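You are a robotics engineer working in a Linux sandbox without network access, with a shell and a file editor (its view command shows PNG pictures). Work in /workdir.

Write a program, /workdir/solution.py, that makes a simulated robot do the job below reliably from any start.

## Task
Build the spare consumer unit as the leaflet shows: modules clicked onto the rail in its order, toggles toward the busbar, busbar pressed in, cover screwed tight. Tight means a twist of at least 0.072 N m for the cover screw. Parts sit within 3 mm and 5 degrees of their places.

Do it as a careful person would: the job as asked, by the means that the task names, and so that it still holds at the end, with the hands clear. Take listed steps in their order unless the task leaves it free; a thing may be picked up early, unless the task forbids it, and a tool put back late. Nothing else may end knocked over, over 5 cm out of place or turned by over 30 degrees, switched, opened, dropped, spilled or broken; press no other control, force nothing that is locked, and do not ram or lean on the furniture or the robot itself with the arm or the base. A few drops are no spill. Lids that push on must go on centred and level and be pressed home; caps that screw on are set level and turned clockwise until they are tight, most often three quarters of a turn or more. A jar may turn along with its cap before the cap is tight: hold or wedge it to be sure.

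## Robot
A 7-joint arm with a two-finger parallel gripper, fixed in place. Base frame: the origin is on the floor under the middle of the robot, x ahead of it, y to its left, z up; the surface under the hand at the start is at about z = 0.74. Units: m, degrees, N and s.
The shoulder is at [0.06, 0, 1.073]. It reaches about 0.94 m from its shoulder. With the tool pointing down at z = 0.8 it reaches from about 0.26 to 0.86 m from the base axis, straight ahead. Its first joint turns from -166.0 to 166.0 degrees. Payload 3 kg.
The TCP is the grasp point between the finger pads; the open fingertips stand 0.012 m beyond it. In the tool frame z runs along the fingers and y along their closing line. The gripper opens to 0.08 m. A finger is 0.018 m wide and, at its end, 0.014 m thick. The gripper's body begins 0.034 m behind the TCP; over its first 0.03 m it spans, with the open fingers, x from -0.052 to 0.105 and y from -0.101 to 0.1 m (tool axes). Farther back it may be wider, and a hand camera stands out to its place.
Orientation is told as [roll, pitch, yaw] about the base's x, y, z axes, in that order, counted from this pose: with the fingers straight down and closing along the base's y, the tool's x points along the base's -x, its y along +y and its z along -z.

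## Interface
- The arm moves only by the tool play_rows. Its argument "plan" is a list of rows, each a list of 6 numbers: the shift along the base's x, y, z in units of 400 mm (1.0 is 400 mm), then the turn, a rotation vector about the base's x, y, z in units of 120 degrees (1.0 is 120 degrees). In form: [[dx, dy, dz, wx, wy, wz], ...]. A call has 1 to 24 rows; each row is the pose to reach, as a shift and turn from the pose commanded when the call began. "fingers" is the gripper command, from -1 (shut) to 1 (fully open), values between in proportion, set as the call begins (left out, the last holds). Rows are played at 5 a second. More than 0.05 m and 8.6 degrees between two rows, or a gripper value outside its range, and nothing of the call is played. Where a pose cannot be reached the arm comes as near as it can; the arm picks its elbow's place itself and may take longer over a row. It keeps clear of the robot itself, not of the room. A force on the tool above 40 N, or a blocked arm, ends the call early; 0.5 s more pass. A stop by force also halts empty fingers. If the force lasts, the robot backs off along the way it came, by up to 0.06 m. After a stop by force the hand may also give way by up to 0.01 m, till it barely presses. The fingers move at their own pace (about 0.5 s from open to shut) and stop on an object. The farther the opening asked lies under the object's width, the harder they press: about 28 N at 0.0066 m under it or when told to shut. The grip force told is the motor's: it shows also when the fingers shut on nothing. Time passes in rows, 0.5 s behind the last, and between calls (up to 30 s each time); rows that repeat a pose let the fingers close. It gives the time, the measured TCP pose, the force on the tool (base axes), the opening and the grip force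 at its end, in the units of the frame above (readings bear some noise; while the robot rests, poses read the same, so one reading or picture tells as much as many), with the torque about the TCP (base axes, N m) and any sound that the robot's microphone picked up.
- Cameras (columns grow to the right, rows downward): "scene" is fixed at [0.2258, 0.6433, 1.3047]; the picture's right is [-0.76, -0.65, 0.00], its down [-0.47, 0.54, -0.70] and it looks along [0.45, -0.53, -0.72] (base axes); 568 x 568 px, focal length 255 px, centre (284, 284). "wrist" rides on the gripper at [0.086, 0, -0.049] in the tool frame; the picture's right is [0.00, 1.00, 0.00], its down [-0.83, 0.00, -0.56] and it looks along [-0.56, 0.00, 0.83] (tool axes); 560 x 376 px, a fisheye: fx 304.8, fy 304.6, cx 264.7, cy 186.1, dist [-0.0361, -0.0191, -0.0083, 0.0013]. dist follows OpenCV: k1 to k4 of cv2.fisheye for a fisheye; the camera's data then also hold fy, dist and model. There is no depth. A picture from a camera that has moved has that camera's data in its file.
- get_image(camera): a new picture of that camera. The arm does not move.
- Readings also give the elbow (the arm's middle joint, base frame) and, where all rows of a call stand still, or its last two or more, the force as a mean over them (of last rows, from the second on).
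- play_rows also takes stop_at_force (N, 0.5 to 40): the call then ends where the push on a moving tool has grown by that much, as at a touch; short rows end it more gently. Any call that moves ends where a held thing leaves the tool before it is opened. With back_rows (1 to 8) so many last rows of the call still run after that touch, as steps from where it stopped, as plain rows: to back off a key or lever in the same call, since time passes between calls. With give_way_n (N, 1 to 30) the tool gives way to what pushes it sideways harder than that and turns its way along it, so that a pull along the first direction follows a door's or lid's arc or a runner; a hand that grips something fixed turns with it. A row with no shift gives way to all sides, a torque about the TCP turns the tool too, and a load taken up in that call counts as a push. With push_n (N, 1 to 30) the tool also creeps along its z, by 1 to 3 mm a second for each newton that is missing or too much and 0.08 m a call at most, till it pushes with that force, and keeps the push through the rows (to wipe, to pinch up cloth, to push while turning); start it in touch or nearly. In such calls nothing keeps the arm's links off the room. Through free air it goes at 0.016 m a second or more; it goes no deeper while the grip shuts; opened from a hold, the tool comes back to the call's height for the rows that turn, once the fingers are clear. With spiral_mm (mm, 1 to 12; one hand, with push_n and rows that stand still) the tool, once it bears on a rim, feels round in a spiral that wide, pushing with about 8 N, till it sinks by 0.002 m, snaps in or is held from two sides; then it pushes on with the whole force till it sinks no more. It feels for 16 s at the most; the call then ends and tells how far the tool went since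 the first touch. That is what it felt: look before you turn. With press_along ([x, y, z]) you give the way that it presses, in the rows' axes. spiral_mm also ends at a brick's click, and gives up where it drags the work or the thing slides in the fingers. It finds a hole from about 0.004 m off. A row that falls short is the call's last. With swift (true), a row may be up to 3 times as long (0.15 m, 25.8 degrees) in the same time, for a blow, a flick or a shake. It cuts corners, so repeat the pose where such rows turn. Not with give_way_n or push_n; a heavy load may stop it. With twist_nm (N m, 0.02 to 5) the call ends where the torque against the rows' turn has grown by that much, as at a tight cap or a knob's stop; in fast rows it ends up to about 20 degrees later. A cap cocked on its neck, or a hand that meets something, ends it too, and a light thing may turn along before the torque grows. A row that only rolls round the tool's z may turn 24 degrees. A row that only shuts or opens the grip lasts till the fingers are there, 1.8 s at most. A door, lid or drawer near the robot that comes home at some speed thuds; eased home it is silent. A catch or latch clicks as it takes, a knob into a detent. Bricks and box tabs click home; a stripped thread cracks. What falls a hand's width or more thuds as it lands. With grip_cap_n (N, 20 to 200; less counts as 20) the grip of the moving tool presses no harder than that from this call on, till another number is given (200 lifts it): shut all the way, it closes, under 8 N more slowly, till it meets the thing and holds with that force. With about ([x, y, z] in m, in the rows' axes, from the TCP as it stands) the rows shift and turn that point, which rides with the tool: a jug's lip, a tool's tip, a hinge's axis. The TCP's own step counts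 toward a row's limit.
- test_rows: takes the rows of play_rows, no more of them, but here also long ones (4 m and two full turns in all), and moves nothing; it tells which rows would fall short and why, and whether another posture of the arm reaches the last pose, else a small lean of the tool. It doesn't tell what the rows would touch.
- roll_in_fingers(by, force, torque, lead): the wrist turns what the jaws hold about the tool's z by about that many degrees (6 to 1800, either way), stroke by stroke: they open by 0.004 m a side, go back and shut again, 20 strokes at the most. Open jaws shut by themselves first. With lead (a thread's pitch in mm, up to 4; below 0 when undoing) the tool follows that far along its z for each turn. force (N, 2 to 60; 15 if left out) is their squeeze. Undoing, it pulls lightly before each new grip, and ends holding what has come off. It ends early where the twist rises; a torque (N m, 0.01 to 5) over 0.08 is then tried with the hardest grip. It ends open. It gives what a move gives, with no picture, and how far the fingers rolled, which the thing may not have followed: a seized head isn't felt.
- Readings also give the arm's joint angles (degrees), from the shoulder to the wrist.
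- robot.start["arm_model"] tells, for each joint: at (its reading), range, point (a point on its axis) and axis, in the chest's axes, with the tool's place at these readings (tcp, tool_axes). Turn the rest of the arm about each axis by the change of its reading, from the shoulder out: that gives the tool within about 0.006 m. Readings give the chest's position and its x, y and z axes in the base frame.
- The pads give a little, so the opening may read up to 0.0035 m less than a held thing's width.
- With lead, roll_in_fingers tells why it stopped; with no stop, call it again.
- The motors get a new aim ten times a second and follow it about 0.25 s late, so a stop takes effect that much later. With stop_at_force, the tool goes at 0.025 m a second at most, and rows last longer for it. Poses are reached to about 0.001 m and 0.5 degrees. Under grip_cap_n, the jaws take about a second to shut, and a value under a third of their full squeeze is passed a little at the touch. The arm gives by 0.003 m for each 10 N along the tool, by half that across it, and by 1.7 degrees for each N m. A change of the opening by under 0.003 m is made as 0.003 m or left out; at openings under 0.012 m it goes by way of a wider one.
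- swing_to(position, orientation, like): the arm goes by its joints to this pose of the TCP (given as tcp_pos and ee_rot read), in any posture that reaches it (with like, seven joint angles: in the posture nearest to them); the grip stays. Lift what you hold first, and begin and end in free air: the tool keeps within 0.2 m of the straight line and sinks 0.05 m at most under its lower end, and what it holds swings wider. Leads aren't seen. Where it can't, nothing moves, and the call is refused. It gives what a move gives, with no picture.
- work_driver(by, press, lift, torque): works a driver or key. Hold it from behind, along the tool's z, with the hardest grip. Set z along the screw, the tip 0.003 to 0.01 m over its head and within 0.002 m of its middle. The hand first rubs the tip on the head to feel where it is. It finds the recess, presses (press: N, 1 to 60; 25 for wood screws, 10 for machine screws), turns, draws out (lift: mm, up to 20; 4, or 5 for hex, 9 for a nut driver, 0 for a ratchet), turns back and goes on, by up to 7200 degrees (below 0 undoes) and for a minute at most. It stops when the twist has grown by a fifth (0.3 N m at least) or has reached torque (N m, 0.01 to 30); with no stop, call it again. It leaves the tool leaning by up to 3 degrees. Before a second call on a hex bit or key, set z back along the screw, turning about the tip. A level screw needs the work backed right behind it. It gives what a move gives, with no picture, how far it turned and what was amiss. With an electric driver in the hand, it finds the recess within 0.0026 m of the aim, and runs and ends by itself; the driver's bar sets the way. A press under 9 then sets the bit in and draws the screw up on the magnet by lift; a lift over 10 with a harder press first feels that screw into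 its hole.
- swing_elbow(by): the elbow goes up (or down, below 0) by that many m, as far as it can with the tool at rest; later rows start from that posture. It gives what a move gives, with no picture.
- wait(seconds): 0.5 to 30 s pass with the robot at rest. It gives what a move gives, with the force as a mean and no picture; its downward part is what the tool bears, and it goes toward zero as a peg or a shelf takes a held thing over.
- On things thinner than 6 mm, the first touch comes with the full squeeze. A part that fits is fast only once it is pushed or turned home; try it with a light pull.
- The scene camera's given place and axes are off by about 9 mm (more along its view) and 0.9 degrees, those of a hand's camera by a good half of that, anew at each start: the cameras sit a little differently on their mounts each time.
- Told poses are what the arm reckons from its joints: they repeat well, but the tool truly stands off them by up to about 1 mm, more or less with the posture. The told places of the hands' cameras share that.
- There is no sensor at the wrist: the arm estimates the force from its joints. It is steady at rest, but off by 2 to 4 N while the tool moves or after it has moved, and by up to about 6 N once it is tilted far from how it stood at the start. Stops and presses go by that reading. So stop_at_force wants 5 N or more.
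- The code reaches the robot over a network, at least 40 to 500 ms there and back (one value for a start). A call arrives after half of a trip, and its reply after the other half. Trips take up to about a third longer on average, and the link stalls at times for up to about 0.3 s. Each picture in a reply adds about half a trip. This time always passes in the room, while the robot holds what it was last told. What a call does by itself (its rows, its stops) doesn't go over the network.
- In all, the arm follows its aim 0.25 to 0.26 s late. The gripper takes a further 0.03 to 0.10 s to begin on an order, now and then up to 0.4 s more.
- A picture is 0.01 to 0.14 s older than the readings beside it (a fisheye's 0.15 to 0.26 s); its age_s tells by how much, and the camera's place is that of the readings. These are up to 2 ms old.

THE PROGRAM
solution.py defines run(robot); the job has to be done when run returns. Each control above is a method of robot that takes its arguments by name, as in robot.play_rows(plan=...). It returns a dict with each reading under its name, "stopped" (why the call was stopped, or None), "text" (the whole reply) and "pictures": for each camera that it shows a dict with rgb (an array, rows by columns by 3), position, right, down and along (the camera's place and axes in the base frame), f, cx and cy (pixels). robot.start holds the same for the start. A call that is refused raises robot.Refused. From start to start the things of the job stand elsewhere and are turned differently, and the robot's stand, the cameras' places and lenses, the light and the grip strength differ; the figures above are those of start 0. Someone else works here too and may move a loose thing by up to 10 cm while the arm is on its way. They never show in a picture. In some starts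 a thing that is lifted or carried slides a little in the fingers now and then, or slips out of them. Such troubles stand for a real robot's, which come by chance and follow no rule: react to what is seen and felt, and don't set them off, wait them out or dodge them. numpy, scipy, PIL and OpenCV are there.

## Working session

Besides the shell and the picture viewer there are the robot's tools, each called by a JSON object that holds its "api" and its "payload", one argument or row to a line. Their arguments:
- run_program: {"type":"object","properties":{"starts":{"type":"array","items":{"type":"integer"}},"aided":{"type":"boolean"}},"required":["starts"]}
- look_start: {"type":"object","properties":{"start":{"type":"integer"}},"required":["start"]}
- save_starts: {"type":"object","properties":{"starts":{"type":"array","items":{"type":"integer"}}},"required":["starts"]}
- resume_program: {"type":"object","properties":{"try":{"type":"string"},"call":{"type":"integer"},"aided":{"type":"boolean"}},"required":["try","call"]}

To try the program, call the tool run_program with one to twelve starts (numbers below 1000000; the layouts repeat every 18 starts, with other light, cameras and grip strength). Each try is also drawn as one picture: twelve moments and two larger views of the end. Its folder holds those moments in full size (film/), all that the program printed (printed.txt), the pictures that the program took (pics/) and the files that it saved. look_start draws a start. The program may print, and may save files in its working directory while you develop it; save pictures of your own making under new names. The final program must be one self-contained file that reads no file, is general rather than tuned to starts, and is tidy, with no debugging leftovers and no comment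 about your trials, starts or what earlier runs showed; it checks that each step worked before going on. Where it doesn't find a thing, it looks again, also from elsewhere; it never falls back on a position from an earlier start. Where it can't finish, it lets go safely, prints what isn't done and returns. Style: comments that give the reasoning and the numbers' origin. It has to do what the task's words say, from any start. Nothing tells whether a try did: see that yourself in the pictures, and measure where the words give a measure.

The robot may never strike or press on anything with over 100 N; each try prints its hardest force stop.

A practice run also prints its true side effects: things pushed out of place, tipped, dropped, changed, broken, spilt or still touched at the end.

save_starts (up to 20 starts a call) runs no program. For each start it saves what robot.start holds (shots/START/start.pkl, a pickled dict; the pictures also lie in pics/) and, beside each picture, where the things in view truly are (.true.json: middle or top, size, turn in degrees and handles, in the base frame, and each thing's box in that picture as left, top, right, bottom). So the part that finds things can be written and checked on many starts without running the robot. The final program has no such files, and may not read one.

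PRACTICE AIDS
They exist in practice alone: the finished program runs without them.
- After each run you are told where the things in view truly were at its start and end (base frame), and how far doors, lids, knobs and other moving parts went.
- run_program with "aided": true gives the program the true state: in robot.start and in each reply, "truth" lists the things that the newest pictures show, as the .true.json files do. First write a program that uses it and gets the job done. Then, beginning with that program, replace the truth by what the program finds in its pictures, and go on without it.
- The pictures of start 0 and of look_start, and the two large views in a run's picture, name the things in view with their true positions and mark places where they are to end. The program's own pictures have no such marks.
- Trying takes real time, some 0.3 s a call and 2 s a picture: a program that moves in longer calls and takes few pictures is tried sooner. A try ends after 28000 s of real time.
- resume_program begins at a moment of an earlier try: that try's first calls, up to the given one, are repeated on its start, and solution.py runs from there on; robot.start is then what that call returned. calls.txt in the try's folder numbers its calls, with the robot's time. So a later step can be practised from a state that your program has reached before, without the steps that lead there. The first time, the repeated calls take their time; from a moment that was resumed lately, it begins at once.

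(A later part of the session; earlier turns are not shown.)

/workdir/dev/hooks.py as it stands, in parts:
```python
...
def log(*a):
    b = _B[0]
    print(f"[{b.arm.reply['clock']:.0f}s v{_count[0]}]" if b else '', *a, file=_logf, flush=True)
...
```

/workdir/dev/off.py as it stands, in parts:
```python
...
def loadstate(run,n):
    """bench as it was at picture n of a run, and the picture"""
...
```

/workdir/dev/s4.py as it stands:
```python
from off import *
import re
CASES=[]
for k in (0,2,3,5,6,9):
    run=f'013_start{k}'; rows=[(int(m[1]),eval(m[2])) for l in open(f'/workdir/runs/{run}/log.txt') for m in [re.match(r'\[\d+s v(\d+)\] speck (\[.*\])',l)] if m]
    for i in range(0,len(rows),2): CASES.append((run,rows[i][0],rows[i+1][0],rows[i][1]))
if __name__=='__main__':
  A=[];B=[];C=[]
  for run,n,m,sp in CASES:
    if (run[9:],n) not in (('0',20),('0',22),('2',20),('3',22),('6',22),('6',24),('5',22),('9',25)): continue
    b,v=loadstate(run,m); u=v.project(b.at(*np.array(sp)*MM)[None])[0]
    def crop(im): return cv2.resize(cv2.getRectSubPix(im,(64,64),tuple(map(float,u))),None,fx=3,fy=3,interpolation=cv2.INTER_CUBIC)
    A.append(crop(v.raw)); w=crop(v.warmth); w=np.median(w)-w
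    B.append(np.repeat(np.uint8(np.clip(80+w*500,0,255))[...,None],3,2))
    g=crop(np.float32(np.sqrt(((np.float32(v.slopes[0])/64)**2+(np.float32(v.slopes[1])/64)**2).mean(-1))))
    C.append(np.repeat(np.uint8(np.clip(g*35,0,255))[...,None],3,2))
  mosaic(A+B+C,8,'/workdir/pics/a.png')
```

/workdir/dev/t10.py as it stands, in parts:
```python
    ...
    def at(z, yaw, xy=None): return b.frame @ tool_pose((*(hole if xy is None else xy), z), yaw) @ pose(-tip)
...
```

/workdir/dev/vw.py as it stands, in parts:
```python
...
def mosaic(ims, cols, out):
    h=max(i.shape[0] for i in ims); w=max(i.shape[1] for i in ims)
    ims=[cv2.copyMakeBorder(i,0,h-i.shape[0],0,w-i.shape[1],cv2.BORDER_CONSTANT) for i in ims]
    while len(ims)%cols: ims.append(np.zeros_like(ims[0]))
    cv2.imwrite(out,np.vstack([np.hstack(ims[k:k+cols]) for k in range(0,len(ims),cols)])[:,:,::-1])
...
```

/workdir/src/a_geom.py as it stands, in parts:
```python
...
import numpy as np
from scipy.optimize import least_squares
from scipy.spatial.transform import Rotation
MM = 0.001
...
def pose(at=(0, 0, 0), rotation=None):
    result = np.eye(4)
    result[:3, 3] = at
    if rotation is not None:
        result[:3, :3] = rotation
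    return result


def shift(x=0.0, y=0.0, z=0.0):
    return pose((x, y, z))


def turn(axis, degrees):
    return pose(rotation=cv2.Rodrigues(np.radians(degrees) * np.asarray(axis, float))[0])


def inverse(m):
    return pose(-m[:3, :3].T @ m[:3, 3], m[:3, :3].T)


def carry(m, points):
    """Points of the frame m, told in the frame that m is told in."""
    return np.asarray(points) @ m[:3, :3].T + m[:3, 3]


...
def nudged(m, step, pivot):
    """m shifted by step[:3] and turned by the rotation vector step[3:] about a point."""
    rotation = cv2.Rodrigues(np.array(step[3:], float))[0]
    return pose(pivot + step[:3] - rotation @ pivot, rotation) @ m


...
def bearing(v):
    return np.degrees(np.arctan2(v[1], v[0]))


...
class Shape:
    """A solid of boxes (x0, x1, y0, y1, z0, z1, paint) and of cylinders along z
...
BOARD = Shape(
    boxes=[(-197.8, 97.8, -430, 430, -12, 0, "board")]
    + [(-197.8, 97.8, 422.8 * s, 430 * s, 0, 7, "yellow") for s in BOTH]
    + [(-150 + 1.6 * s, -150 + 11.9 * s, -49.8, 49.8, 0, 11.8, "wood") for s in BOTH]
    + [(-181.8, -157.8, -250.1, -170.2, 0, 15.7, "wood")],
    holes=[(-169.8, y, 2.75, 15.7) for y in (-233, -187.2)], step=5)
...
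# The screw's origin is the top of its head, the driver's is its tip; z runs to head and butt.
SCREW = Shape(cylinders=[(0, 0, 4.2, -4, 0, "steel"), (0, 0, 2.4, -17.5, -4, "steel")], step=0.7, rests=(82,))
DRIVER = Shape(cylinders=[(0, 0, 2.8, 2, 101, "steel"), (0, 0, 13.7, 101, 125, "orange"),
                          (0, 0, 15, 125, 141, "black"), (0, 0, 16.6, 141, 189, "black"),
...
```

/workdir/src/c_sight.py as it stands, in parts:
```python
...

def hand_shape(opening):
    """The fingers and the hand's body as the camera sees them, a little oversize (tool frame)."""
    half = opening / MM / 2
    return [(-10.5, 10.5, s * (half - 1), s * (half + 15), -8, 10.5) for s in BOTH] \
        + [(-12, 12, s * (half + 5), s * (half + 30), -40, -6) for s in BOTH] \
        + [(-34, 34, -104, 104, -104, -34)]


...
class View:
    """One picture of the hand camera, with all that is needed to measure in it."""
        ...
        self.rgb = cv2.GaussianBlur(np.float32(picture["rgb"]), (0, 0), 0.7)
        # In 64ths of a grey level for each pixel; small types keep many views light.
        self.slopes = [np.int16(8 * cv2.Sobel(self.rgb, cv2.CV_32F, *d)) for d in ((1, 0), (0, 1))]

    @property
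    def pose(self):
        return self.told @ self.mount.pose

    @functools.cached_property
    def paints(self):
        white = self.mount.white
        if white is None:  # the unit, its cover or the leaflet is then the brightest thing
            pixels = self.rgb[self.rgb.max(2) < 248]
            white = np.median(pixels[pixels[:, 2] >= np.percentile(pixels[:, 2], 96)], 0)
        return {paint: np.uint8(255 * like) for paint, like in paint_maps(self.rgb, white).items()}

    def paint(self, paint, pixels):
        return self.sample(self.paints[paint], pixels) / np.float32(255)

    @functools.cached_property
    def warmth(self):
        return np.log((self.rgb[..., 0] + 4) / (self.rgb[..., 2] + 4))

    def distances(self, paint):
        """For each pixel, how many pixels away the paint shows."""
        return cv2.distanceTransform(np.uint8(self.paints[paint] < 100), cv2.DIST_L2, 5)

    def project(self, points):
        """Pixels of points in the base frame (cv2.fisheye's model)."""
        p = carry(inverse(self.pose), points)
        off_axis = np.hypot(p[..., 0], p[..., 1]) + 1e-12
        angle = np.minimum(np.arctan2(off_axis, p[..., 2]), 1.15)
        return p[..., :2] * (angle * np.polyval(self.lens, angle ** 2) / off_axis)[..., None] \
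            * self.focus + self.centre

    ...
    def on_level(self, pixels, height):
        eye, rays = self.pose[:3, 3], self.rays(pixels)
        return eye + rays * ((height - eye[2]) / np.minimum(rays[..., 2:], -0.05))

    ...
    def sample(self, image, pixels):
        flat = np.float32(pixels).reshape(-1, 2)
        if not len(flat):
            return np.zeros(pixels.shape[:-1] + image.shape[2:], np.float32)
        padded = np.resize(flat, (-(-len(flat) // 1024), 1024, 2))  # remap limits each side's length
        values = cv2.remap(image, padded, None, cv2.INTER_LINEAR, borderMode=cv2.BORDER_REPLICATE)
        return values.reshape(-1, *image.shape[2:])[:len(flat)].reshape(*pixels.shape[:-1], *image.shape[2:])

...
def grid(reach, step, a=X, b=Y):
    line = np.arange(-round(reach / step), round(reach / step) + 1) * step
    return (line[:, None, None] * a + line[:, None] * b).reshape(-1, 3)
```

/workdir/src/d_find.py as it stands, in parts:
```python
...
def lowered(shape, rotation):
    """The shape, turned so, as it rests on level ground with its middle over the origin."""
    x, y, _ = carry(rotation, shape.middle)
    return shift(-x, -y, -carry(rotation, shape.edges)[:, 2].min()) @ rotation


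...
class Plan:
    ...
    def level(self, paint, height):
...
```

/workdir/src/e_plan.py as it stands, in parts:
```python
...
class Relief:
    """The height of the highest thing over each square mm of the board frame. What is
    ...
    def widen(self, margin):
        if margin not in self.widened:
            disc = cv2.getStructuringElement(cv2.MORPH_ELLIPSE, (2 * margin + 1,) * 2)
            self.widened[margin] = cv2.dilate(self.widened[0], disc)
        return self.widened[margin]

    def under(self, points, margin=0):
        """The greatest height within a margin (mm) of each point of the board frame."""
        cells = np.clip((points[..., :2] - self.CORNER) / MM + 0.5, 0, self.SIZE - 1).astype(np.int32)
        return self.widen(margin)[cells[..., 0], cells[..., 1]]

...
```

View /workdir/pics/a.png

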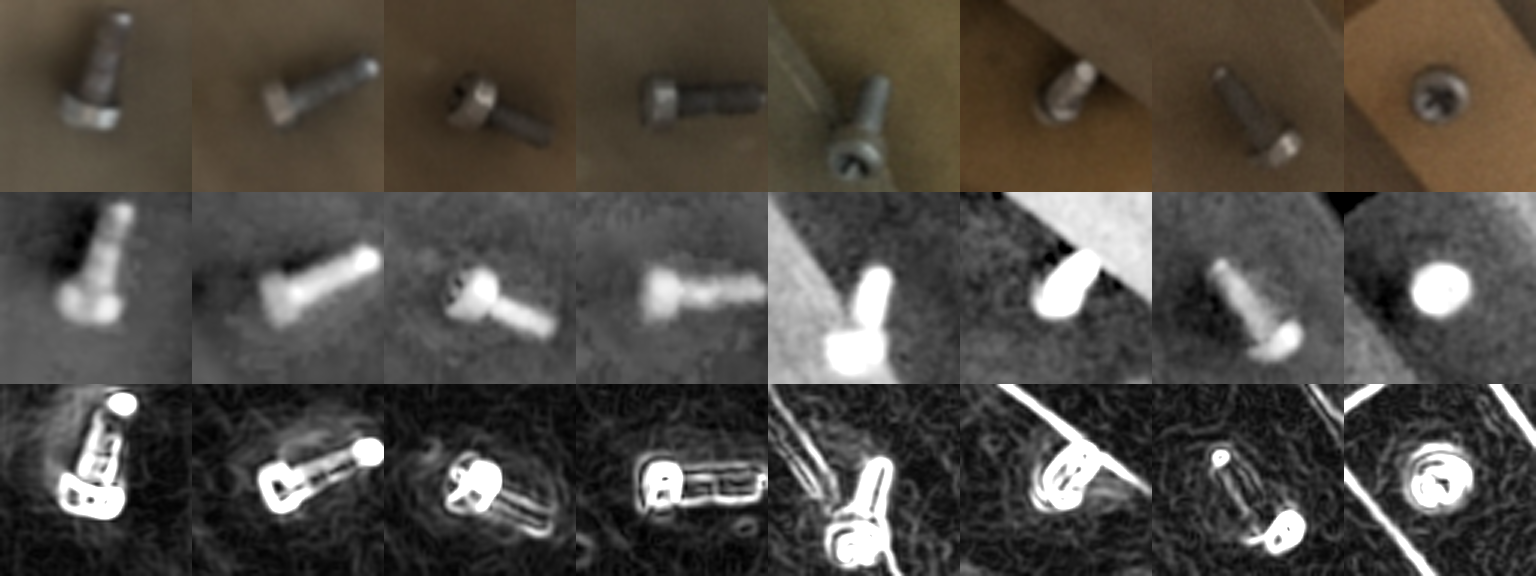

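```bash
cd /workdir; export OMP_NUM_THREADS=1; cp -r src src_old1; cat > dev/s5.py <<'E'
from s4 import *
from scipy.optimize import minimize
def disc(size): return cv2.getStructuringElement(cv2.MORPH_ELLIPSE, (size, size))
def standout(v):
    return np.clip((cv2.morphologyEx(v.warmth, cv2.MORPH_CLOSE, disc(31)) - v.warmth - 0.03) / 0.15, 0, 1)
A=np.radians(np.arange(0,360,22.5)); RING=np.stack([np.cos(A),np.sin(A),0*A],1)
def parts(hr,hh,L,sr,tr):
    return [np.vstack([RING*hr*.85,RING*hr-Z*1,RING*hr-Z*hh])*MM, np.vstack([RING*sr-Z*hh,RING*sr-Z*(L-2),RING*tr-Z*L])*MM]
def sil(v,where,P,corner,size=80):
    im=np.zeros((size*3,size*3),np.uint8)
    for p in P: cv2.fillConvexPoly(im,cv2.convexHull(np.int32(((v.project(carry(where,p))-corner)*3+1)*16)),255,cv2.LINE_8,4)
    return cv2.GaussianBlur(cv2.resize(np.float32(im)/255,(size,size),interpolation=cv2.INTER_AREA),(0,0),1.2)
def ncc(s,c):
    m=s>0.003; m=cv2.dilate(np.uint8(m),disc(3))>0
    return np.corrcoef(s[m],c[m])[0,1]
if __name__=='__main__':
  data=[]
  for run,n,m,sp in CASES:
    if (run[9:],n) not in (('0',20),('0',22),('2',20),('3',20),('3',22),('5',20),('6',24)): continue
    b,v1=loadstate(run,n); v2=loadstate(run,m)[1]; p=b.at(*np.array(sp)*MM)
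    for v in (v1,v2):
        corner=np.int32(v.project(p[None])[0])-40; c=standout(v)[corner[1]:corner[1]+80,corner[0]:corner[0]+80]
        ys,xs=np.nonzero(c>.6); mid=v.on_level(np.array([xs.mean(),ys.mean()])+corner,p[2]-.002)
        def W(x,mid=mid): return pose(mid+np.r_[x[:2],0]*MM)@turn(Z,x[2]*5)@turn(X,x[3])@shift(z=.008)
        P=parts(4.2,4,18,2.4,2)
        best=max(((ncc(sil(v,W([0,0,a/5,80]),P,corner),c),a) for a in range(0,360,10)))
        f=lambda x:-ncc(sil(v,W([*x[:3],80]),parts(*x[3:7],x[6]-.4),corner),c)
        x0=np.array([0,0,best[1]/5,4.2,4,18,2.4]); r=minimize(f,x0,method='Nelder-Mead',options=dict(initial_simplex=np.vstack([x0,x0+np.eye(7)*.7]),xatol=.03,fatol=1e-3))
        print(run,round(-r.fun,2),r.x[3:].round(1),(carry(inverse(b.frame),W([*r.x[:3],80])[:3,3])*1e3).round(1),round(r.x[2]*5))
E
time ./o s5.py
```

```text
013_start0 0.84 [ 2.4  4.9 18.4  3. ] [-105.   -46.3    3.4] -8
013_start0 0.95 [ 4.9  4.1 19.3  2.2] [-102.   -27.2    3.4] 167
013_start0 0.97 [ 4.6  3.6 18.5  2.4] [-142.8 -325.     3.4] 83
013_start0 0.96 [ 4.3  3.6 19.1  2.6] [-142.6 -323.1    3.4] 83
013_start2 0.97 [ 4.6  4.1 18.1  2.5] [-163.  -309.8    3.4] 56
013_start2 0.94 [ 4.5  4.5 17.9  2.4] [-162.5 -308.7    3.4] 57
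013_start3 0.96 [ 4.6  4.8 18.8  2.6] [-122.7  -60.1    3.4] 289
013_start3 0.97 [ 4.6  4.9 18.4  2.5] [-123.2  -58.8    3.4] 289
013_start3 0.97 [ 3.9  3.6 18.2  2.3] [-155.2 -333.4    3.4] 49
013_start3 0.98 [ 4.1  4.3 18.3  2.3] [-154.9 -332.1    3.4] 50
013_start5 0.98 [ 4.1  4.6 18.9  2.4] [-149.3  144.8    3.4] 277
013_start5 0.96 [ 4.3  4.7 18.5  2.3] [-149.3  145.5    3.4] 278
013_start6 0.88 [ 4.2  4.2 18.   2.7] [-181.2 -276.2    3.4] 140
013_start6 0.94 [ 4.3  3.4 18.1  2.3] [-180.8 -274.7    3.4] 140
real	0m6.552s
user	0m6.345s
sys	0m0.122s
```

```bash
cd /workdir; export OMP_NUM_THREADS=1; python3 - <<'E'
import re
def sub(f,a,b,n=1):
    s=open(f).read(); assert s.count(a)>=1,(f,a); open(f,'w').write(s.replace(a,b) if n==0 else s.replace(a,b,n))
sub('src/a_geom.py','from scipy.optimize import least_squares','from scipy.optimize import least_squares, minimize')
sub('src/a_geom.py','''SCREW = Shape(cylinders=[(0, 0, 4.2, -4, 0, "steel"), (0, 0, 2.4, -17.5, -4, "steel")], step=0.7, rests=(82,))''',
'''SCREW = Shape(cylinders=[(0, 0, 4.3, -4, 0, "steel"), (0, 0, 2.35, -18, -4, "steel")], step=1, rests=(81,))''')
sub('src/c_sight.py','''    def distances(self, paint):''','''    @functools.cached_property
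    def standout(self):
        """From 0 to 1, how surely each pixel shows a bit of steel less than 30 pixels across.
        On the warm wood it is cooler in colour than what is round it, on white it is darker."""
        warmth, bright = (cv2.morphologyEx(m, cv2.MORPH_CLOSE, disc(31)) - m for m in (self.warmth, np.log(self.rgb[..., 1] + 4)))
        on_white = cv2.morphologyEx(self.paints["white"], cv2.MORPH_CLOSE, disc(31)) / np.float32(255)
        return np.clip(np.maximum((warmth - 0.03) / 0.15, on_white * (bright - 0.1) / 0.3), 0, 1)

    def distances(self, paint):''')
sub('src/c_sight.py','''def hand_shape(opening):''','''def disc(size):
    return cv2.getStructuringElement(cv2.MORPH_ELLIPSE, (size, size))


def hand_shape(opening):''')
sub('src/d_find.py','''    def disc(size):
        return cv2.getStructuringElement(cv2.MORPH_ELLIPSE, (size, size))

''','')
sub('src/e_plan.py','''            disc = cv2.getStructuringElement(cv2.MORPH_ELLIPSE, (2 * margin + 1,) * 2)
            self.widened[margin] = cv2.dilate(self.widened[0], disc)''','''            self.widened[margin] = cv2.dilate(self.widened[0], disc(2 * margin + 1))''')
s=open('src/d_find.py').read()
s+='''


class CloseUps:
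    """What a few pictures from near show round a point where a screw may lie. A screw's edges
    are lost among its glints, so its silhouette is matched to what stands out from the ground."""

    SIZE = 120  # pixels

    def __init__(self, views, point, relief):
        self.views, self.point, self.relief = views, point, relief
        self.corners = [np.round(view.project(point)) - self.SIZE // 2 for view in views]
        pixels = np.stack(np.meshgrid(*[np.arange(self.SIZE)] * 2), -1)
        self.patches = [view.sample(view.standout, pixels + corner) for view, corner in zip(views, self.corners)]

    def silhouette(self, k, points):
        """The head's and the shank's outlines in view k, as blurred as the picture is."""
        fine = np.zeros((3 * self.SIZE,) * 2, np.uint8)
        for part in np.split(self.views[k].project(points) - self.corners[k], 2):
            cv2.fillConvexPoly(fine, cv2.convexHull(np.int32((3 * part + 1) * 16)), 255, shift=4)
        return cv2.GaussianBlur(cv2.resize(fine, None, fx=1 / 3, fy=1 / 3, interpolation=cv2.INTER_AREA) / np.float32(255), (0, 0), 1.2)

    def merit(self, where, first=0):
        """The silhouette's mean correlation with the pictures; what is sunk in a hole is hidden."""
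        points = carry(inverse(self.relief.frame) @ where, SCREW_RINGS)
        if where[2, 2] > 0.99:
            points[:, 2] = np.maximum(points[:, 2], self.relief.under(points))
        merits = []
        for k in range(len(self.views))[first:]:
            shown = self.silhouette(k, carry(self.relief.frame, points))
            near = cv2.dilate(np.uint8(shown > 0.01), disc(5)) > 0
            a, b = (m[near] - m[near].mean() for m in (shown, self.patches[k])) if near.any() else np.zeros((2, 1))
            merits.append(a @ b / np.sqrt((a @ a) * (b @ b + 0.02 * len(b)) + 1e-9))
        return float(np.mean(merits))

    def guess(self, rotations, heights):
        """The best of the rotations, with the screw's middle near the point at one of the heights."""
        spots = (self.point * (1, 1, 0) + grid(0.013, 0.0007) + np.outer(heights, Z)[:, None]).reshape(-1, 3)
        pixels = [view.project(spots) - corner for view, corner in zip(self.views, self.corners)]
        best = (-np.inf, None)
        for rotation in rotations:
            centred, total = rotation @ pose(-SCREW.middle), 0
            for k, view in enumerate(self.views):
                inside = self.silhouette(k, carry(centred, SCREW_RINGS) + self.point)
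                kernel = inside - 0.5 * (cv2.dilate(inside, disc(7)) - inside)
                kernel = kernel[20:-20, 20:-20]
                total += view.sample(cv2.filter2D(self.patches[k] - 0.35, -1, kernel), pixels[k])
            best = max(best, (total.max(), pose(spots[total.argmax()]) @ centred), key=lambda b: b[0])
        return best[1]

    def polish(self, where, free, first=0):
        """Moves a pose in those of its six ways that are free: (merit, pose)."""
        ways = np.diag([MM] * 3 + [0.1] * 3)[list(free)]

        def moved(x):
            return nudged(where, x @ ways, carry(where, SCREW.middle))

        result = minimize(lambda x: -self.merit(moved(x), first), np.zeros(len(ways)), method="Nelder-Mead",
                          options=dict(initial_simplex=np.eye(len(ways) + 1, len(ways), -1), xatol=0.05, fatol=0.002))
        return -result.fun, moved(result.x)

    def screw(self):
        """(merit, pose) of a screw that lies flat, leans on a step or stands in its block. A
        true one has a merit over 0.7. Its x axis is level."""
        frame = self.relief.frame
        levels = frame[2, 3] + np.unique(self.relief.under(carry(inverse(frame), self.point) + grid(0.014, 0.002)))
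        yaws = [turn(Z, yaw) for yaw in range(0, 360, 12)]
        lying = carry(lowered(SCREW, SCREW.rests[0]), SCREW.middle)[2]
        fits = [self.polish(self.guess([yaw @ SCREW.rests[0] for yaw in yaws], levels + lying), (0, 1, 5))]
        if len(levels) > 1:
            leaning = [yaw @ turn(X, tilt) for yaw in yaws[::2] for tilt in (20, 40, 60, 105, 125, 150)]
            merit, where = self.polish(self.guess(leaning, np.arange(levels[0] + 0.004, levels[0] + 0.016, 0.0015)), range(6))
            fits.append((merit - 0.04, where))
        for x, y, _, z in BOARD.holes:
            if np.linalg.norm(carry(frame, (x, y, z)) - self.point) < 0.02:
                fits.append(self.polish(frame @ shift(x, y, z + 4 * MM), (0, 1)))
        merit, where = max(fits, key=lambda f: f[0])
        # The newest picture was taken in the posture that is to grip, and shares its error.
        where = self.polish(where, (0, 1), first=-1)[1]
        if where[2, 2] < 0.99:
            axis = where[:3, 2]
            where = pose(where[:3, 3]) @ turn(Z, bearing(axis) + 90) @ turn(X, np.degrees(np.arccos(axis[2])))
        return merit, where
'''
open('src/d_find.py','w').write(s)
sub('src/a_geom.py','''DRIVER = Shape(''','''SCREW_RINGS = np.array([(r * np.cos(a), r * np.sin(a), z) for r, z in ((4, 0), (4.4, -4.2), (2.5, -4), (2.3, -18.2))
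                        for a in np.radians(range(0, 360, 24))]) * MM
DRIVER = Shape(''')
E
cat > dev/s6.py <<'E'
from s4 import *
ims=[]
for run,n,m,sp in CASES:
    b,v1=loadstate(run,n); v2=loadstate(run,m)[1]; v2.mount=v1.mount; p=b.at(*np.array(sp)*MM); t=time.time()
    c=CloseUps([v1,v2],p,Relief([b.board],b.frame)); merit,w=c.screw()
    l=inverse(b.frame)@w
    print(run,n,round(merit,2),[round(CloseUps([v],p,c.relief).polish(w,(0,1))[0],2) for v in (v1,v2)],(carry(l,SCREW.middle)*1e3).round(1),'tilt',round(np.degrees(np.arccos(l[2,2]))),'yaw',round(bearing(l[:3,2])),round(time.time()-t,1))
    for k,v in enumerate((v1,v2)):
        co=np.int32(c.corners[k]); im=cv2.resize(v.raw[co[1]+25:co[1]+95,co[0]+25:co[0]+95],None,fx=2.2,fy=2.2,interpolation=cv2.INTER_CUBIC); im=np.uint8(np.clip(im*1.5,0,255))
        s=cv2.resize(c.silhouette(k,carry(w,SCREW_RINGS))[25:95,25:95],im.shape[1::-1],interpolation=cv2.INTER_CUBIC)
        cv2.drawContours(im,cv2.findContours(np.uint8(s>.5),0,1)[0],-1,(255,0,255),1); cv2.putText(im,f'{merit:.2f}',(2,12),0,.45,(0,255,0),1); ims.append(im)
mosaic(ims,10,'/workdir/pics/a.png')
E
./o s6.py
```

```text
013_start0 20 0.73 [np.float64(0.7), np.float64(0.76)] [-103.8  -37.6    3.7] tilt 81 yaw 79 0.3
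013_start0 22 0.83 [np.float64(0.79), np.float64(0.9)] [-152.2 -323.2    3.7] tilt 81 yaw -6 0.3
013_start0 24 0.27 [np.float64(0.53), np.float64(0.04)] [-131.7  216.2    3.7] tilt 81 yaw -168 0.3
013_start0 26 0.53 [np.float64(0.5), np.float64(0.56)] [-233.9  353.9   -8.3] tilt 81 yaw -76 0.3
013_start0 28 0.27 [np.float64(0.54), np.float64(0.17)] [  4.9 418.1  16.4] tilt 39 yaw -67 0.6
013_start2 20 0.9 [np.float64(0.92), np.float64(0.88)] [-165.2 -300.7    3.7] tilt 81 yaw -78 0.3
013_start2 22 0.32 [np.float64(0.23), np.float64(0.44)] [ 85.2 -80.9  -8.3] tilt 81 yaw -106 0.6
013_start3 20 0.91 [np.float64(0.91), np.float64(0.91)] [-114.7  -57.     3.7] tilt 81 yaw -160 0.3
013_start3 22 0.91 [np.float64(0.9), np.float64(0.92)] [-162.4 -327.5    3.7] tilt 81 yaw -40 0.3
013_start5 20 0.92 [np.float64(0.93), np.float64(0.92)] [-140.4  145.5    3.7] tilt 81 yaw -172 0.3
013_start5 22 0.83 [np.float64(0.86), np.float64(0.87)] [-201.3 -278.2   -2.6] tilt 25 yaw 24 0.7
013_start5 24 0.9 [np.float64(0.93), np.float64(0.89)] [-140.7  145.     3.7] tilt 81 yaw -171 0.2
013_start5 26 0.15 [np.float64(0.15), np.float64(0.19)] [146.  256.5  -8.3] tilt 81 yaw 110 0.3
013_start5 28 0.18 [np.float64(0.36), np.float64(0.0)] [  -5.5 -389.5    3.7] tilt 81 yaw 41 0.3
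013_start6 22 0.69 [np.float64(0.71), np.float64(0.74)] [ 108.1 -193.6   -3.3] tilt 56 yaw -166 0.6
013_start6 24 0.88 [np.float64(0.87), np.float64(0.89)] [-180.7 -284.6    3.7] tilt 81 yaw 94 0.3
013_start9 25 0.87 [np.float64(0.87), np.float64(0.9)] [-169.8 -232.4   10.7] tilt 0 yaw 79 0.7
013_start9 27 0.4 [np.float64(0.52), np.float64(0.28)] [-167.3 -188.    10.7] tilt 0 yaw 79 0.6
```

View /workdir/pics/a.png

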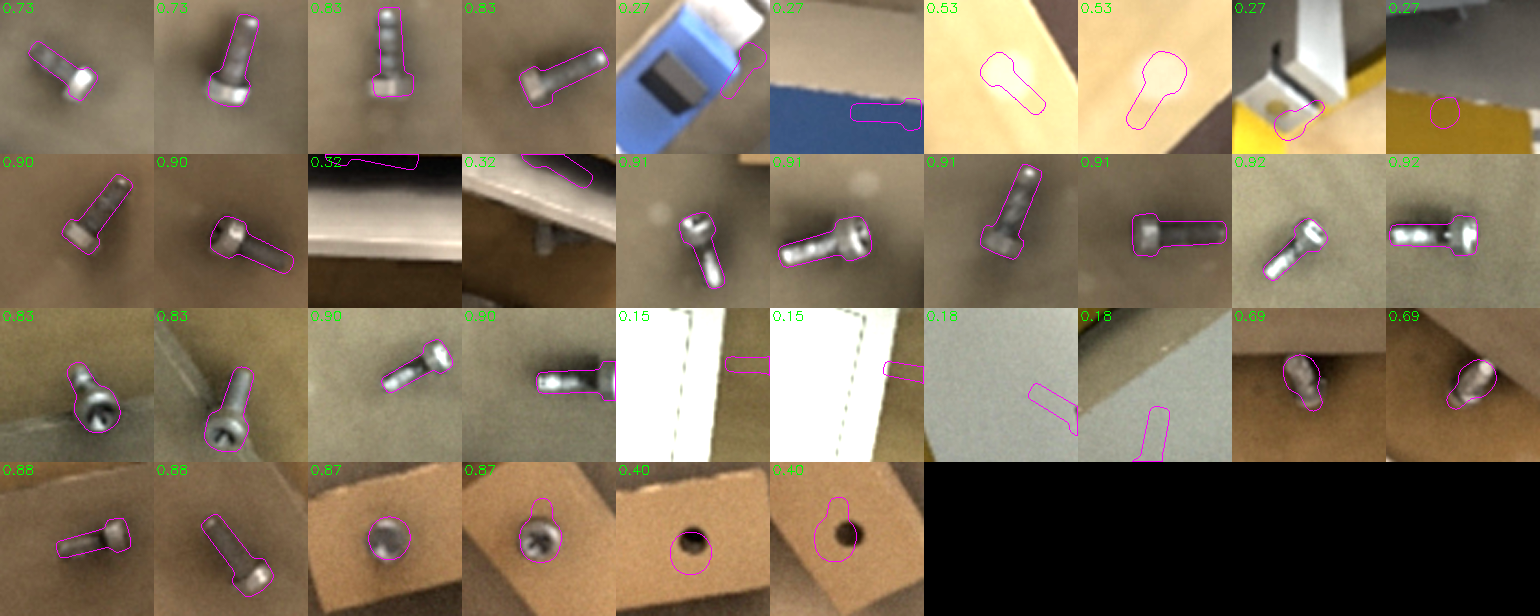

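```bash
cd /workdir; export OMP_NUM_THREADS=1; cat > dev/s7.py <<'E'
from s4 import *
def mk(mode):
    def f(self):
        w=cv2.morphologyEx(self.warmth, cv2.MORPH_CLOSE, disc(31)) - self.warmth - 0.03
        if mode=='a': return np.clip(w/.15,0,1)
        if mode=='b': return np.clip(w/.25,0,1)
        if mode=='c': return np.clip(w/np.maximum(.12,.6*cv2.dilate(w,disc(9))),0,1)
        if mode=='d': return np.clip(w/np.maximum(.12,.8*cv2.dilate(w,disc(9))),0,1)
        if mode=='e': return np.clip(w/np.maximum(.08,.8*cv2.dilate(w,disc(7))),0,1)
    return property(f)
for mode in 'abcde':
  View.standout=mk(mode); out=[]
  for run,n,m,sp in CASES:
    b,v1=loadstate(run,n); v2=loadstate(run,m)[1]; v2.mount=v1.mount; p=b.at(*np.array(sp)*MM)
    c=CloseUps([v1,v2],p,Relief([b.board],b.frame)); merit,w=c.screw(); l=inverse(b.frame)@w
    out.append(f"{merit:.2f}"+(f"/{np.degrees(np.arccos(l[2,2])):.0f}" if merit>.6 else ''))
  print(mode,*out)
E
./o s7.py
```

```text
a 0.87/81 0.88/81 0.27 0.53 0.34 0.90/81 0.33 0.91/81 0.91/81 0.92/81 0.81/25 0.89/81 0.15 0.13 0.68/56 0.85/81 0.87/0 0.40
b 0.82/81 0.85/81 0.28 0.51 0.35 0.87/81 0.34 0.90/81 0.86/81 0.90/81 0.81/25 0.85/81 0.10 0.00 0.73/55 0.83/81 0.91/0 0.33
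c 0.88/81 0.88/81 0.28 0.51 0.36 0.89/81 0.46 0.91/81 0.91/81 0.92/81 0.81/23 0.89/81 0.17 0.02 0.74/52 0.82/81 0.90/0 0.39
d 0.86/81 0.87/81 0.31 0.52 0.25 0.86/81 0.43 0.90/81 0.88/81 0.91/81 0.78/20 0.87/81 0.17 0.03 0.76/52 0.79/81 0.90/0 0.36
e 0.87/81 0.85/81 0.31 0.52 0.38 0.86/81 0.19 0.90/81 0.88/81 0.91/81 0.75/19 0.87/81 0.22 0.04 0.72/51 0.74/81 0.89/0 0.30
```

```bash
cd /workdir; for k in 13 3 6; do echo "== $k"; cat runs/012_start$k/printed.txt | tail -4 | cut -c1-200; grep -E "TROUBLE|MOUNTED|pop|freed|gone" runs/012_start$k/log.txt | cut -c1-170 | head -48; done
```

```text
== 13
TROUBLE stopped in row 2: the force on the tool passed its limit at 40 N (the readings are from after the stop); the commanded pose is now the measured one
9 mounted cpu 73 clock 1300.3
MB 316
[27s v7] travel TROUBLE the arm has no clear way there
[27s v7] travel TROUBLE the arm has no clear way there
[27s v7] travel TROUBLE the arm has no clear way there
[159s v23] MOUNTED main switch
[203s v27] MOUNTED safety switch
[247s v31] MOUNTED green breaker
[291s v35] MOUNTED red breaker
[333s v39] MOUNTED blue breaker
[377s v43] MOUNTED blue breaker
[415s v47]     ! heard: pop F [-0.5  0.1  1.4] w 0.0448 q [38.6, 46.9, 27.2, 93.1, -27.2, 46.5, -57.3]
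[432s v47]     ! heard: pop F [-1.9 -1.9 25.5] w 0.0 q [38.2, 45.8, 27.7, 91.7, -26.6, 48.6, -58.5]
[461s v47]     ! heard: pop F [ 0.5 -0.3  1.3] w 0.0 q [34.9, 44.3, 27.6, 94.1, -26.2, 48.1, -61.4]
[537s v47] MOUNTED yellow breaker
[546s v48] travel TROUBLE the arm has no clear way there
[546s v48] take TROUBLE the arm has no clear way there
[546s v48] mount_module TROUBLE the arm has no clear way there
[550s v48] freed
[627s v56] MOUNTED yellow breaker
[667s v60]     ! heard: pop F [-2.2 -0.7  2.6] w 0.0445 q [33.1, 53.8, 39.4, 88.4, -39.7, 52.9, -49.6]
[747s v60] mount_module TROUBLE the fingers found nothing to press on
[749s v60]     ! heard: pop F [0.08 0.08 7.56] w 0.0566 q [27.0, 48.2, 37.9, 92.9, -36.0, 51.7, -56.0]
[751s v60] freed
[772s v63]     ! heard: pop F [-1.3  0.   1.5] w 0.0445 q [50.3, 40.7, 14.4, 95.6, 3.7, 41.8, 102.1]
[783s v64]     ! heard: pop F [-2.5 -0.2  1.2] w 0.0445 q [51.2, 42.6, 13.4, 94.7, 3.9, 40.5, 103.1]
[803s v64]     ! heard: pop, pop F [-5.8  1.8  2. ] w 0.0445 q [51.2, 42.5, 13.3, 95.1, 4.3, 39.9, 102.3]
[1003s v64] MOUNTED blank module
[1028s v69] move TROUBLE stopped in row 2: the force on the tool passed its limit at 40 N (the readings are from after the stop); the commanded pose is now the measured o
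[1028s v69] mount_busbar TROUBLE stopped in row 2: the force on the tool passed its limit at 40 N (the readings are from after the stop); the commanded pose is now the me
[1040s v69] freed
[1042s v70] gone ['busbar']
[1093s v78] move TROUBLE the arm fell 18 mm and 2 degrees short
[1093s v78] mount_busbar TROUBLE the arm fell 18 mm and 2 degrees short
[1098s v78] move TROUBLE the arm fell 18 mm and 2 degrees short
[1098s v78] travel TROUBLE the arm fell 18 mm and 2 degrees short
[1105s v78] freed
[1132s v82] move TROUBLE the arm fell 23 mm and 0 degrees short
[1132s v82] mount_busbar TROUBLE the arm fell 23 mm and 0 degrees short
[1147s v82] freed
[1173s v86] move TROUBLE the arm fell 26 mm and 0 degrees short
[1173s v86] mount_busbar TROUBLE the arm fell 26 mm and 0 degrees short
[1188s v86] freed
[1242s v94]     ! heard: pop, pop / stops so far: 1, the hardest at 40 N F [-3.1 -5.3 40.7] w 0.0269 q [98.3, 41.6, -45.8, 128.5, -31.2, -24.5, 60.1]
[1242s v94] move TROUBLE the arm fell 18 mm and 2 degrees short
[1242s v94] mount_busbar TROUBLE the arm fell 18 mm and 2 degrees short
[1249s v94] move TROUBLE the arm fell 17 mm and 2 degrees short
[1249s v94] travel TROUBLE the arm fell 17 mm and 2 degrees short
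[1256s v94] freed
[1284s v98] move TROUBLE stopped in row 2: the force on the tool passed its limit at 40 N (the readings are from after the stop); the commanded pose is now the measured o
== 3
TROUBLE the arm has no room to look
0 mounted cpu 3 clock 33.1
MB 188
[23s v7] travel TROUBLE the arm has no clear way there
[33s v8] travel TROUBLE the arm has no clear way there
[33s v8] travel TROUBLE the arm has no clear way there
[33s v8] travel TROUBLE the arm has no clear way there
[33s v8] travel TROUBLE the arm has no clear way there
== 6
TROUBLE the arm has no room to look
0 mounted cpu 5 clock 42.1
MB 187
[32s v9] travel TROUBLE the arm has no clear way there
[42s v10] travel TROUBLE the arm has no clear way there
[42s v10] travel TROUBLE the arm has no clear way there
[42s v10] travel TROUBLE the arm has no clear way there
[42s v10] travel TROUBLE the arm has no clear way there
```

```bash
cd /workdir; grep -n -A200 "MOUNTED blank" runs/012_start11/log.txt | cut -c1-190 | head -60; grep -B14 -m1 "MOUNTED red" runs/012_start11/log.txt | cut -c1-190
```

```text
290:[1318s v93] MOUNTED blank module
291-[1326s v95] move busbar (-209.1,-103.2,-7.8) up[-1.0, 0.0, 0.0] yaw-59.4 (-228.1,-62.1,1.0) y121 p0 -> (-30.0,210.0,4.2) up[-1.0, -0.0, 0.0] yaw-120.0 (-3.6,246.7,13.0) y60 p-0 w17 cost 
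292-[1335s v96]   measure busbar 2 0.78 (-210.5,-103.5,1.3) up[-0.97, 0.12, -0.22] yaw-61.2
293-[1335s v96] take False w 0.0266
294-[1335s v96] move busbar (-210.5,-103.5,1.3) up[-0.97, 0.12, -0.22] yaw-61.2 (-224.0,-110.1,6.8) y29 p-13 -> (-150.0,140.0,4.2) up[-1.0, -0.0, 0.0] yaw-120.0 (-161.6,146.7,13.0) y-30 p-0 
295-[1343s v97]   measure busbar 2 0.7 (-210.5,-103.3,1.7) up[-0.97, 0.12, -0.2] yaw-61.0
296-[1348s v97]   feel True (-224.0,-109.7,14.7) y29 p-12 F [-0.7 -0.2  0.8]
297-[1348s v97] take TROUBLE the fingers met something on their way to the busbar
298-[1348s v97] mount_busbar TROUBLE the fingers met something on their way to the busbar
299-[1351s v97] freed
300-[1354s v98]   measure screwdriver 1 0.29 (-117.5,-292.6,14.6) up[0.0, 1.0, 0.05] yaw179.3
301-[1354s v98] move busbar (-210.5,-103.3,1.7) up[-0.97, 0.12, -0.2] yaw-61.0 (-212.5,-103.3,10.3) y-60 p-7 -> (-130.0,-480.0,-7.8) up[-1.0, 0.0, 0.0] yaw0.0 (-130.0,-480.0,1.0) y-0 p-0 w26
302-[1360s v99]   measure busbar 2 0.71 (-210.1,-103.2,1.3) up[-0.96, 0.12, -0.24] yaw-61.2
303-[1364s v99]   feel False (-212.0,-103.2,9.8) y-60 p-7 F [-0.9  1.5  0.1]
304-[1369s v100]   sighting 0.81 [-0.1 -0.4 -0.2] [-0.7  0.  -0. ]
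305-[1371s v100] take True w 0.0252
306-[1376s v101]   sighting 0.83 [ 0.4  0.2 -0.2] [ 0.2  0.1 -0.1]
307-[1376s v101] inspect 0.83 slid 0.8 [-0.  0. -0.] [0. 0. 0.]
308-[1380s v101]   feel True (-128.7,-467.4,-7.4) up[-1.0, 0.0, -0.0] yaw0.2 F [0.2 0.7 1.6]
309-[1386s v102] move busbar (-129.2,-481.2,-6.8) up[-0.98, 0.02, 0.2] yaw0.5 (-129.4,-493.2,7.1) y-90 p39 -> (-35.5,9.0,54.7) up[0.0, 0.0, 1.0] yaw0.0 (-46.8,9.0,69.2) y0 p-40 w28 cost 4.1 
310-[1393s v103]   measure busbar 2 0.66 (-129.5,-480.6,-7.8) up[-1.0, 0.0, 0.0] yaw0.3
311-[1393s v103] take False w 0.0403
312-[1393s v103] move busbar (-129.5,-480.6,-7.8) up[-1.0, 0.0, 0.0] yaw0.3 (-129.5,-495.1,3.8) y-90 p45 -> (-35.5,9.0,54.7) up[0.0, 0.0, 1.0] yaw0.0 (-47.1,9.0,69.1) y0 p-45 w28 cost 4.5 FI
313-[1397s v104]   measure busbar 2 0.68 (-129.3,-480.7,-6.7) up[-0.99, 0.01, 0.12] yaw0.2
314-[1397s v104] take False w 0.0403
315-[1397s v104] move busbar (-129.3,-480.7,-6.7) up[-0.99, 0.01, 0.12] yaw0.2 (-129.3,-493.7,6.3) y-90 p43 -> (-35.5,9.0,54.7) up[0.0, 0.0, 1.0] yaw0.0 (-46.8,9.0,69.2) y0 p-40 w28 cost 4.3
316-[1402s v105]   measure busbar 2 0.7 (-129.6,-480.8,-6.3) up[-0.99, 0.0, 0.14] yaw0.3
317-[1406s v105]   feel False (-129.2,-493.7,6.3) y-90 p42 F [1.8 1.6 1.7]
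318-[1411s v106]   sighting 0.64 [-3.7 -0.3  1.4] [-0.   8.6  0.2]
319-[1413s v106] take True w 0.0266
320-[1419s v107]   sighting 0.81 [-0.9 -0.5  1.3] [-0.1  0.5  0.1]
321-[1419s v107] inspect 0.81 slid 1.9 [ 2.9 -0.2  0.5] [-0.  -8.1 -0.2]
322-[1427s v107]   feel True (-36.8,9.4,46.1) up[-0.0, 0.0, 1.0] yaw0.1 F [-1.6 -1.2  2.1]
323-[1437s v107]   feel True (-34.3,9.7,80.9) y-0 p0 F [0.2 1.1 1.4]
324-[1442s v107]     ! heard: snap F [-1.9 -3.7 20.3] w 0.0 q 
325-[1444s v107]   press True (-35.2,9.2,79.7) y-0 p-0 F [0.7 1.9 0. ]
326-[1445s v107] MOUNTED busbar
327-[1451s v109] move cover (9.8,-288.0,25.7) up[0.0, 0.0, 1.0] yaw-180.0 (-36.2,-288.0,52.5) y-90 p-0 -> (0.0,0.0,61.0) up[0.0, 0.0, 1.0] yaw0.0 (46.0,0.0,87.8) y90 p-0 w11 cost 0.0 FINAL
328-[1457s v110]   measure cover 2 0.81 (10.7,-287.6,25.7) up[-0.0, -0.0, 1.0] yaw180.0
329-[1462s v110]   feel False (-34.7,-286.9,52.2) y-90 p-0 F [ 0.2  2.  -0.2]
330-[1466s v111]   sighting 0.87 [-1.  -0.5  0. ] [-0.4  0.1  0.1]
331-[1468s v111] take True w 0.0115
332-[1476s v112]   sighting 0.8 [-0.4  0.3  0.4] [-0.4  0.2  0. ]
333-[1476s v112] inspect 0.8 slid 1.3 [0. 0. 0.] [0. 0. 0.]
334-[1481s v112]   feel False (0.9,0.1,45.5) up[-0.0, 0.0, 1.0] yaw0.1 F [-0.1  1.4 -2. ]
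335-[1487s v113]   feel True (1.0,0.5,36.2) up[-0.01, 0.0, 1.0] yaw-0.1 F [-0.6  2.8 -0.4]
336-[1495s v113]   press False (1.3,0.4,35.7) up[0.0, 0.0, 1.0] yaw-0.0 F [-0.6  5.  -0.2]
337-[1498s v113] MOUNTED cover
[569s v65]     ! heard: snap F [-0.6 -2.6 17.2] w 0.0446 q 
[570s v65]   press True (0.2,-17.6,6.2) up[-0.0, 0.0, 1.0] yaw-0.1 F [2.5 2.3 0.4]
[574s v65] MOUNTED green breaker
[578s v66] move red breaker (15.2,190.1,37.6) up[0.0, -0.0, 1.0] yaw-0.1 (15.2,192.1,58.4) y90 p0 -> (0.0,0.0,44.1) up[0.0, 0.0, 1.0] yaw0.0 (0.0,2.0,64.9) y90 p-0 w45 cost 0.0 FINAL
[584s v67]   measure red breaker 2 0.6 (15.0,190.1,37.7) up[0.0, -0.0, 1.0] yaw-0.1
[588s v67]   feel False (15.0,192.5,58.4) y90 p-0 F [0.  1.6 0.9]
[593s v68]   sighting 0.7 [-1.6  0.6  0.3] [-0.3  0.5  0.2]
[595s v68] take True w 0.0446
[598s v69]   sighting 0.73 [-1.9  0.4  0.2] [-0.4  0.5 -0.1]
[598s v69] inspect 0.73 slid 0.5 [0. 0. 0.] [0. 0. 0.]
[603s v69]   feel False (1.0,3.5,20.9) up[0.01, 0.0, 1.0] yaw-0.3 F [ 2.3  2.  -0.1]
[609s v69]   feel True (0.4,0.7,7.8) up[-0.0, 0.01, 1.0] yaw0.2 F [0.2 1.3 2.1]
[614s v69]     ! heard: snap F [ 0.7 -6.1 18.3] w 0.0446 q 
[615s v69]   press True (0.5,-0.2,6.8) up[0.0, 0.01, 1.0] yaw0.1 F [2.5 0.  1.3]
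[618s v69] MOUNTED red breaker
```

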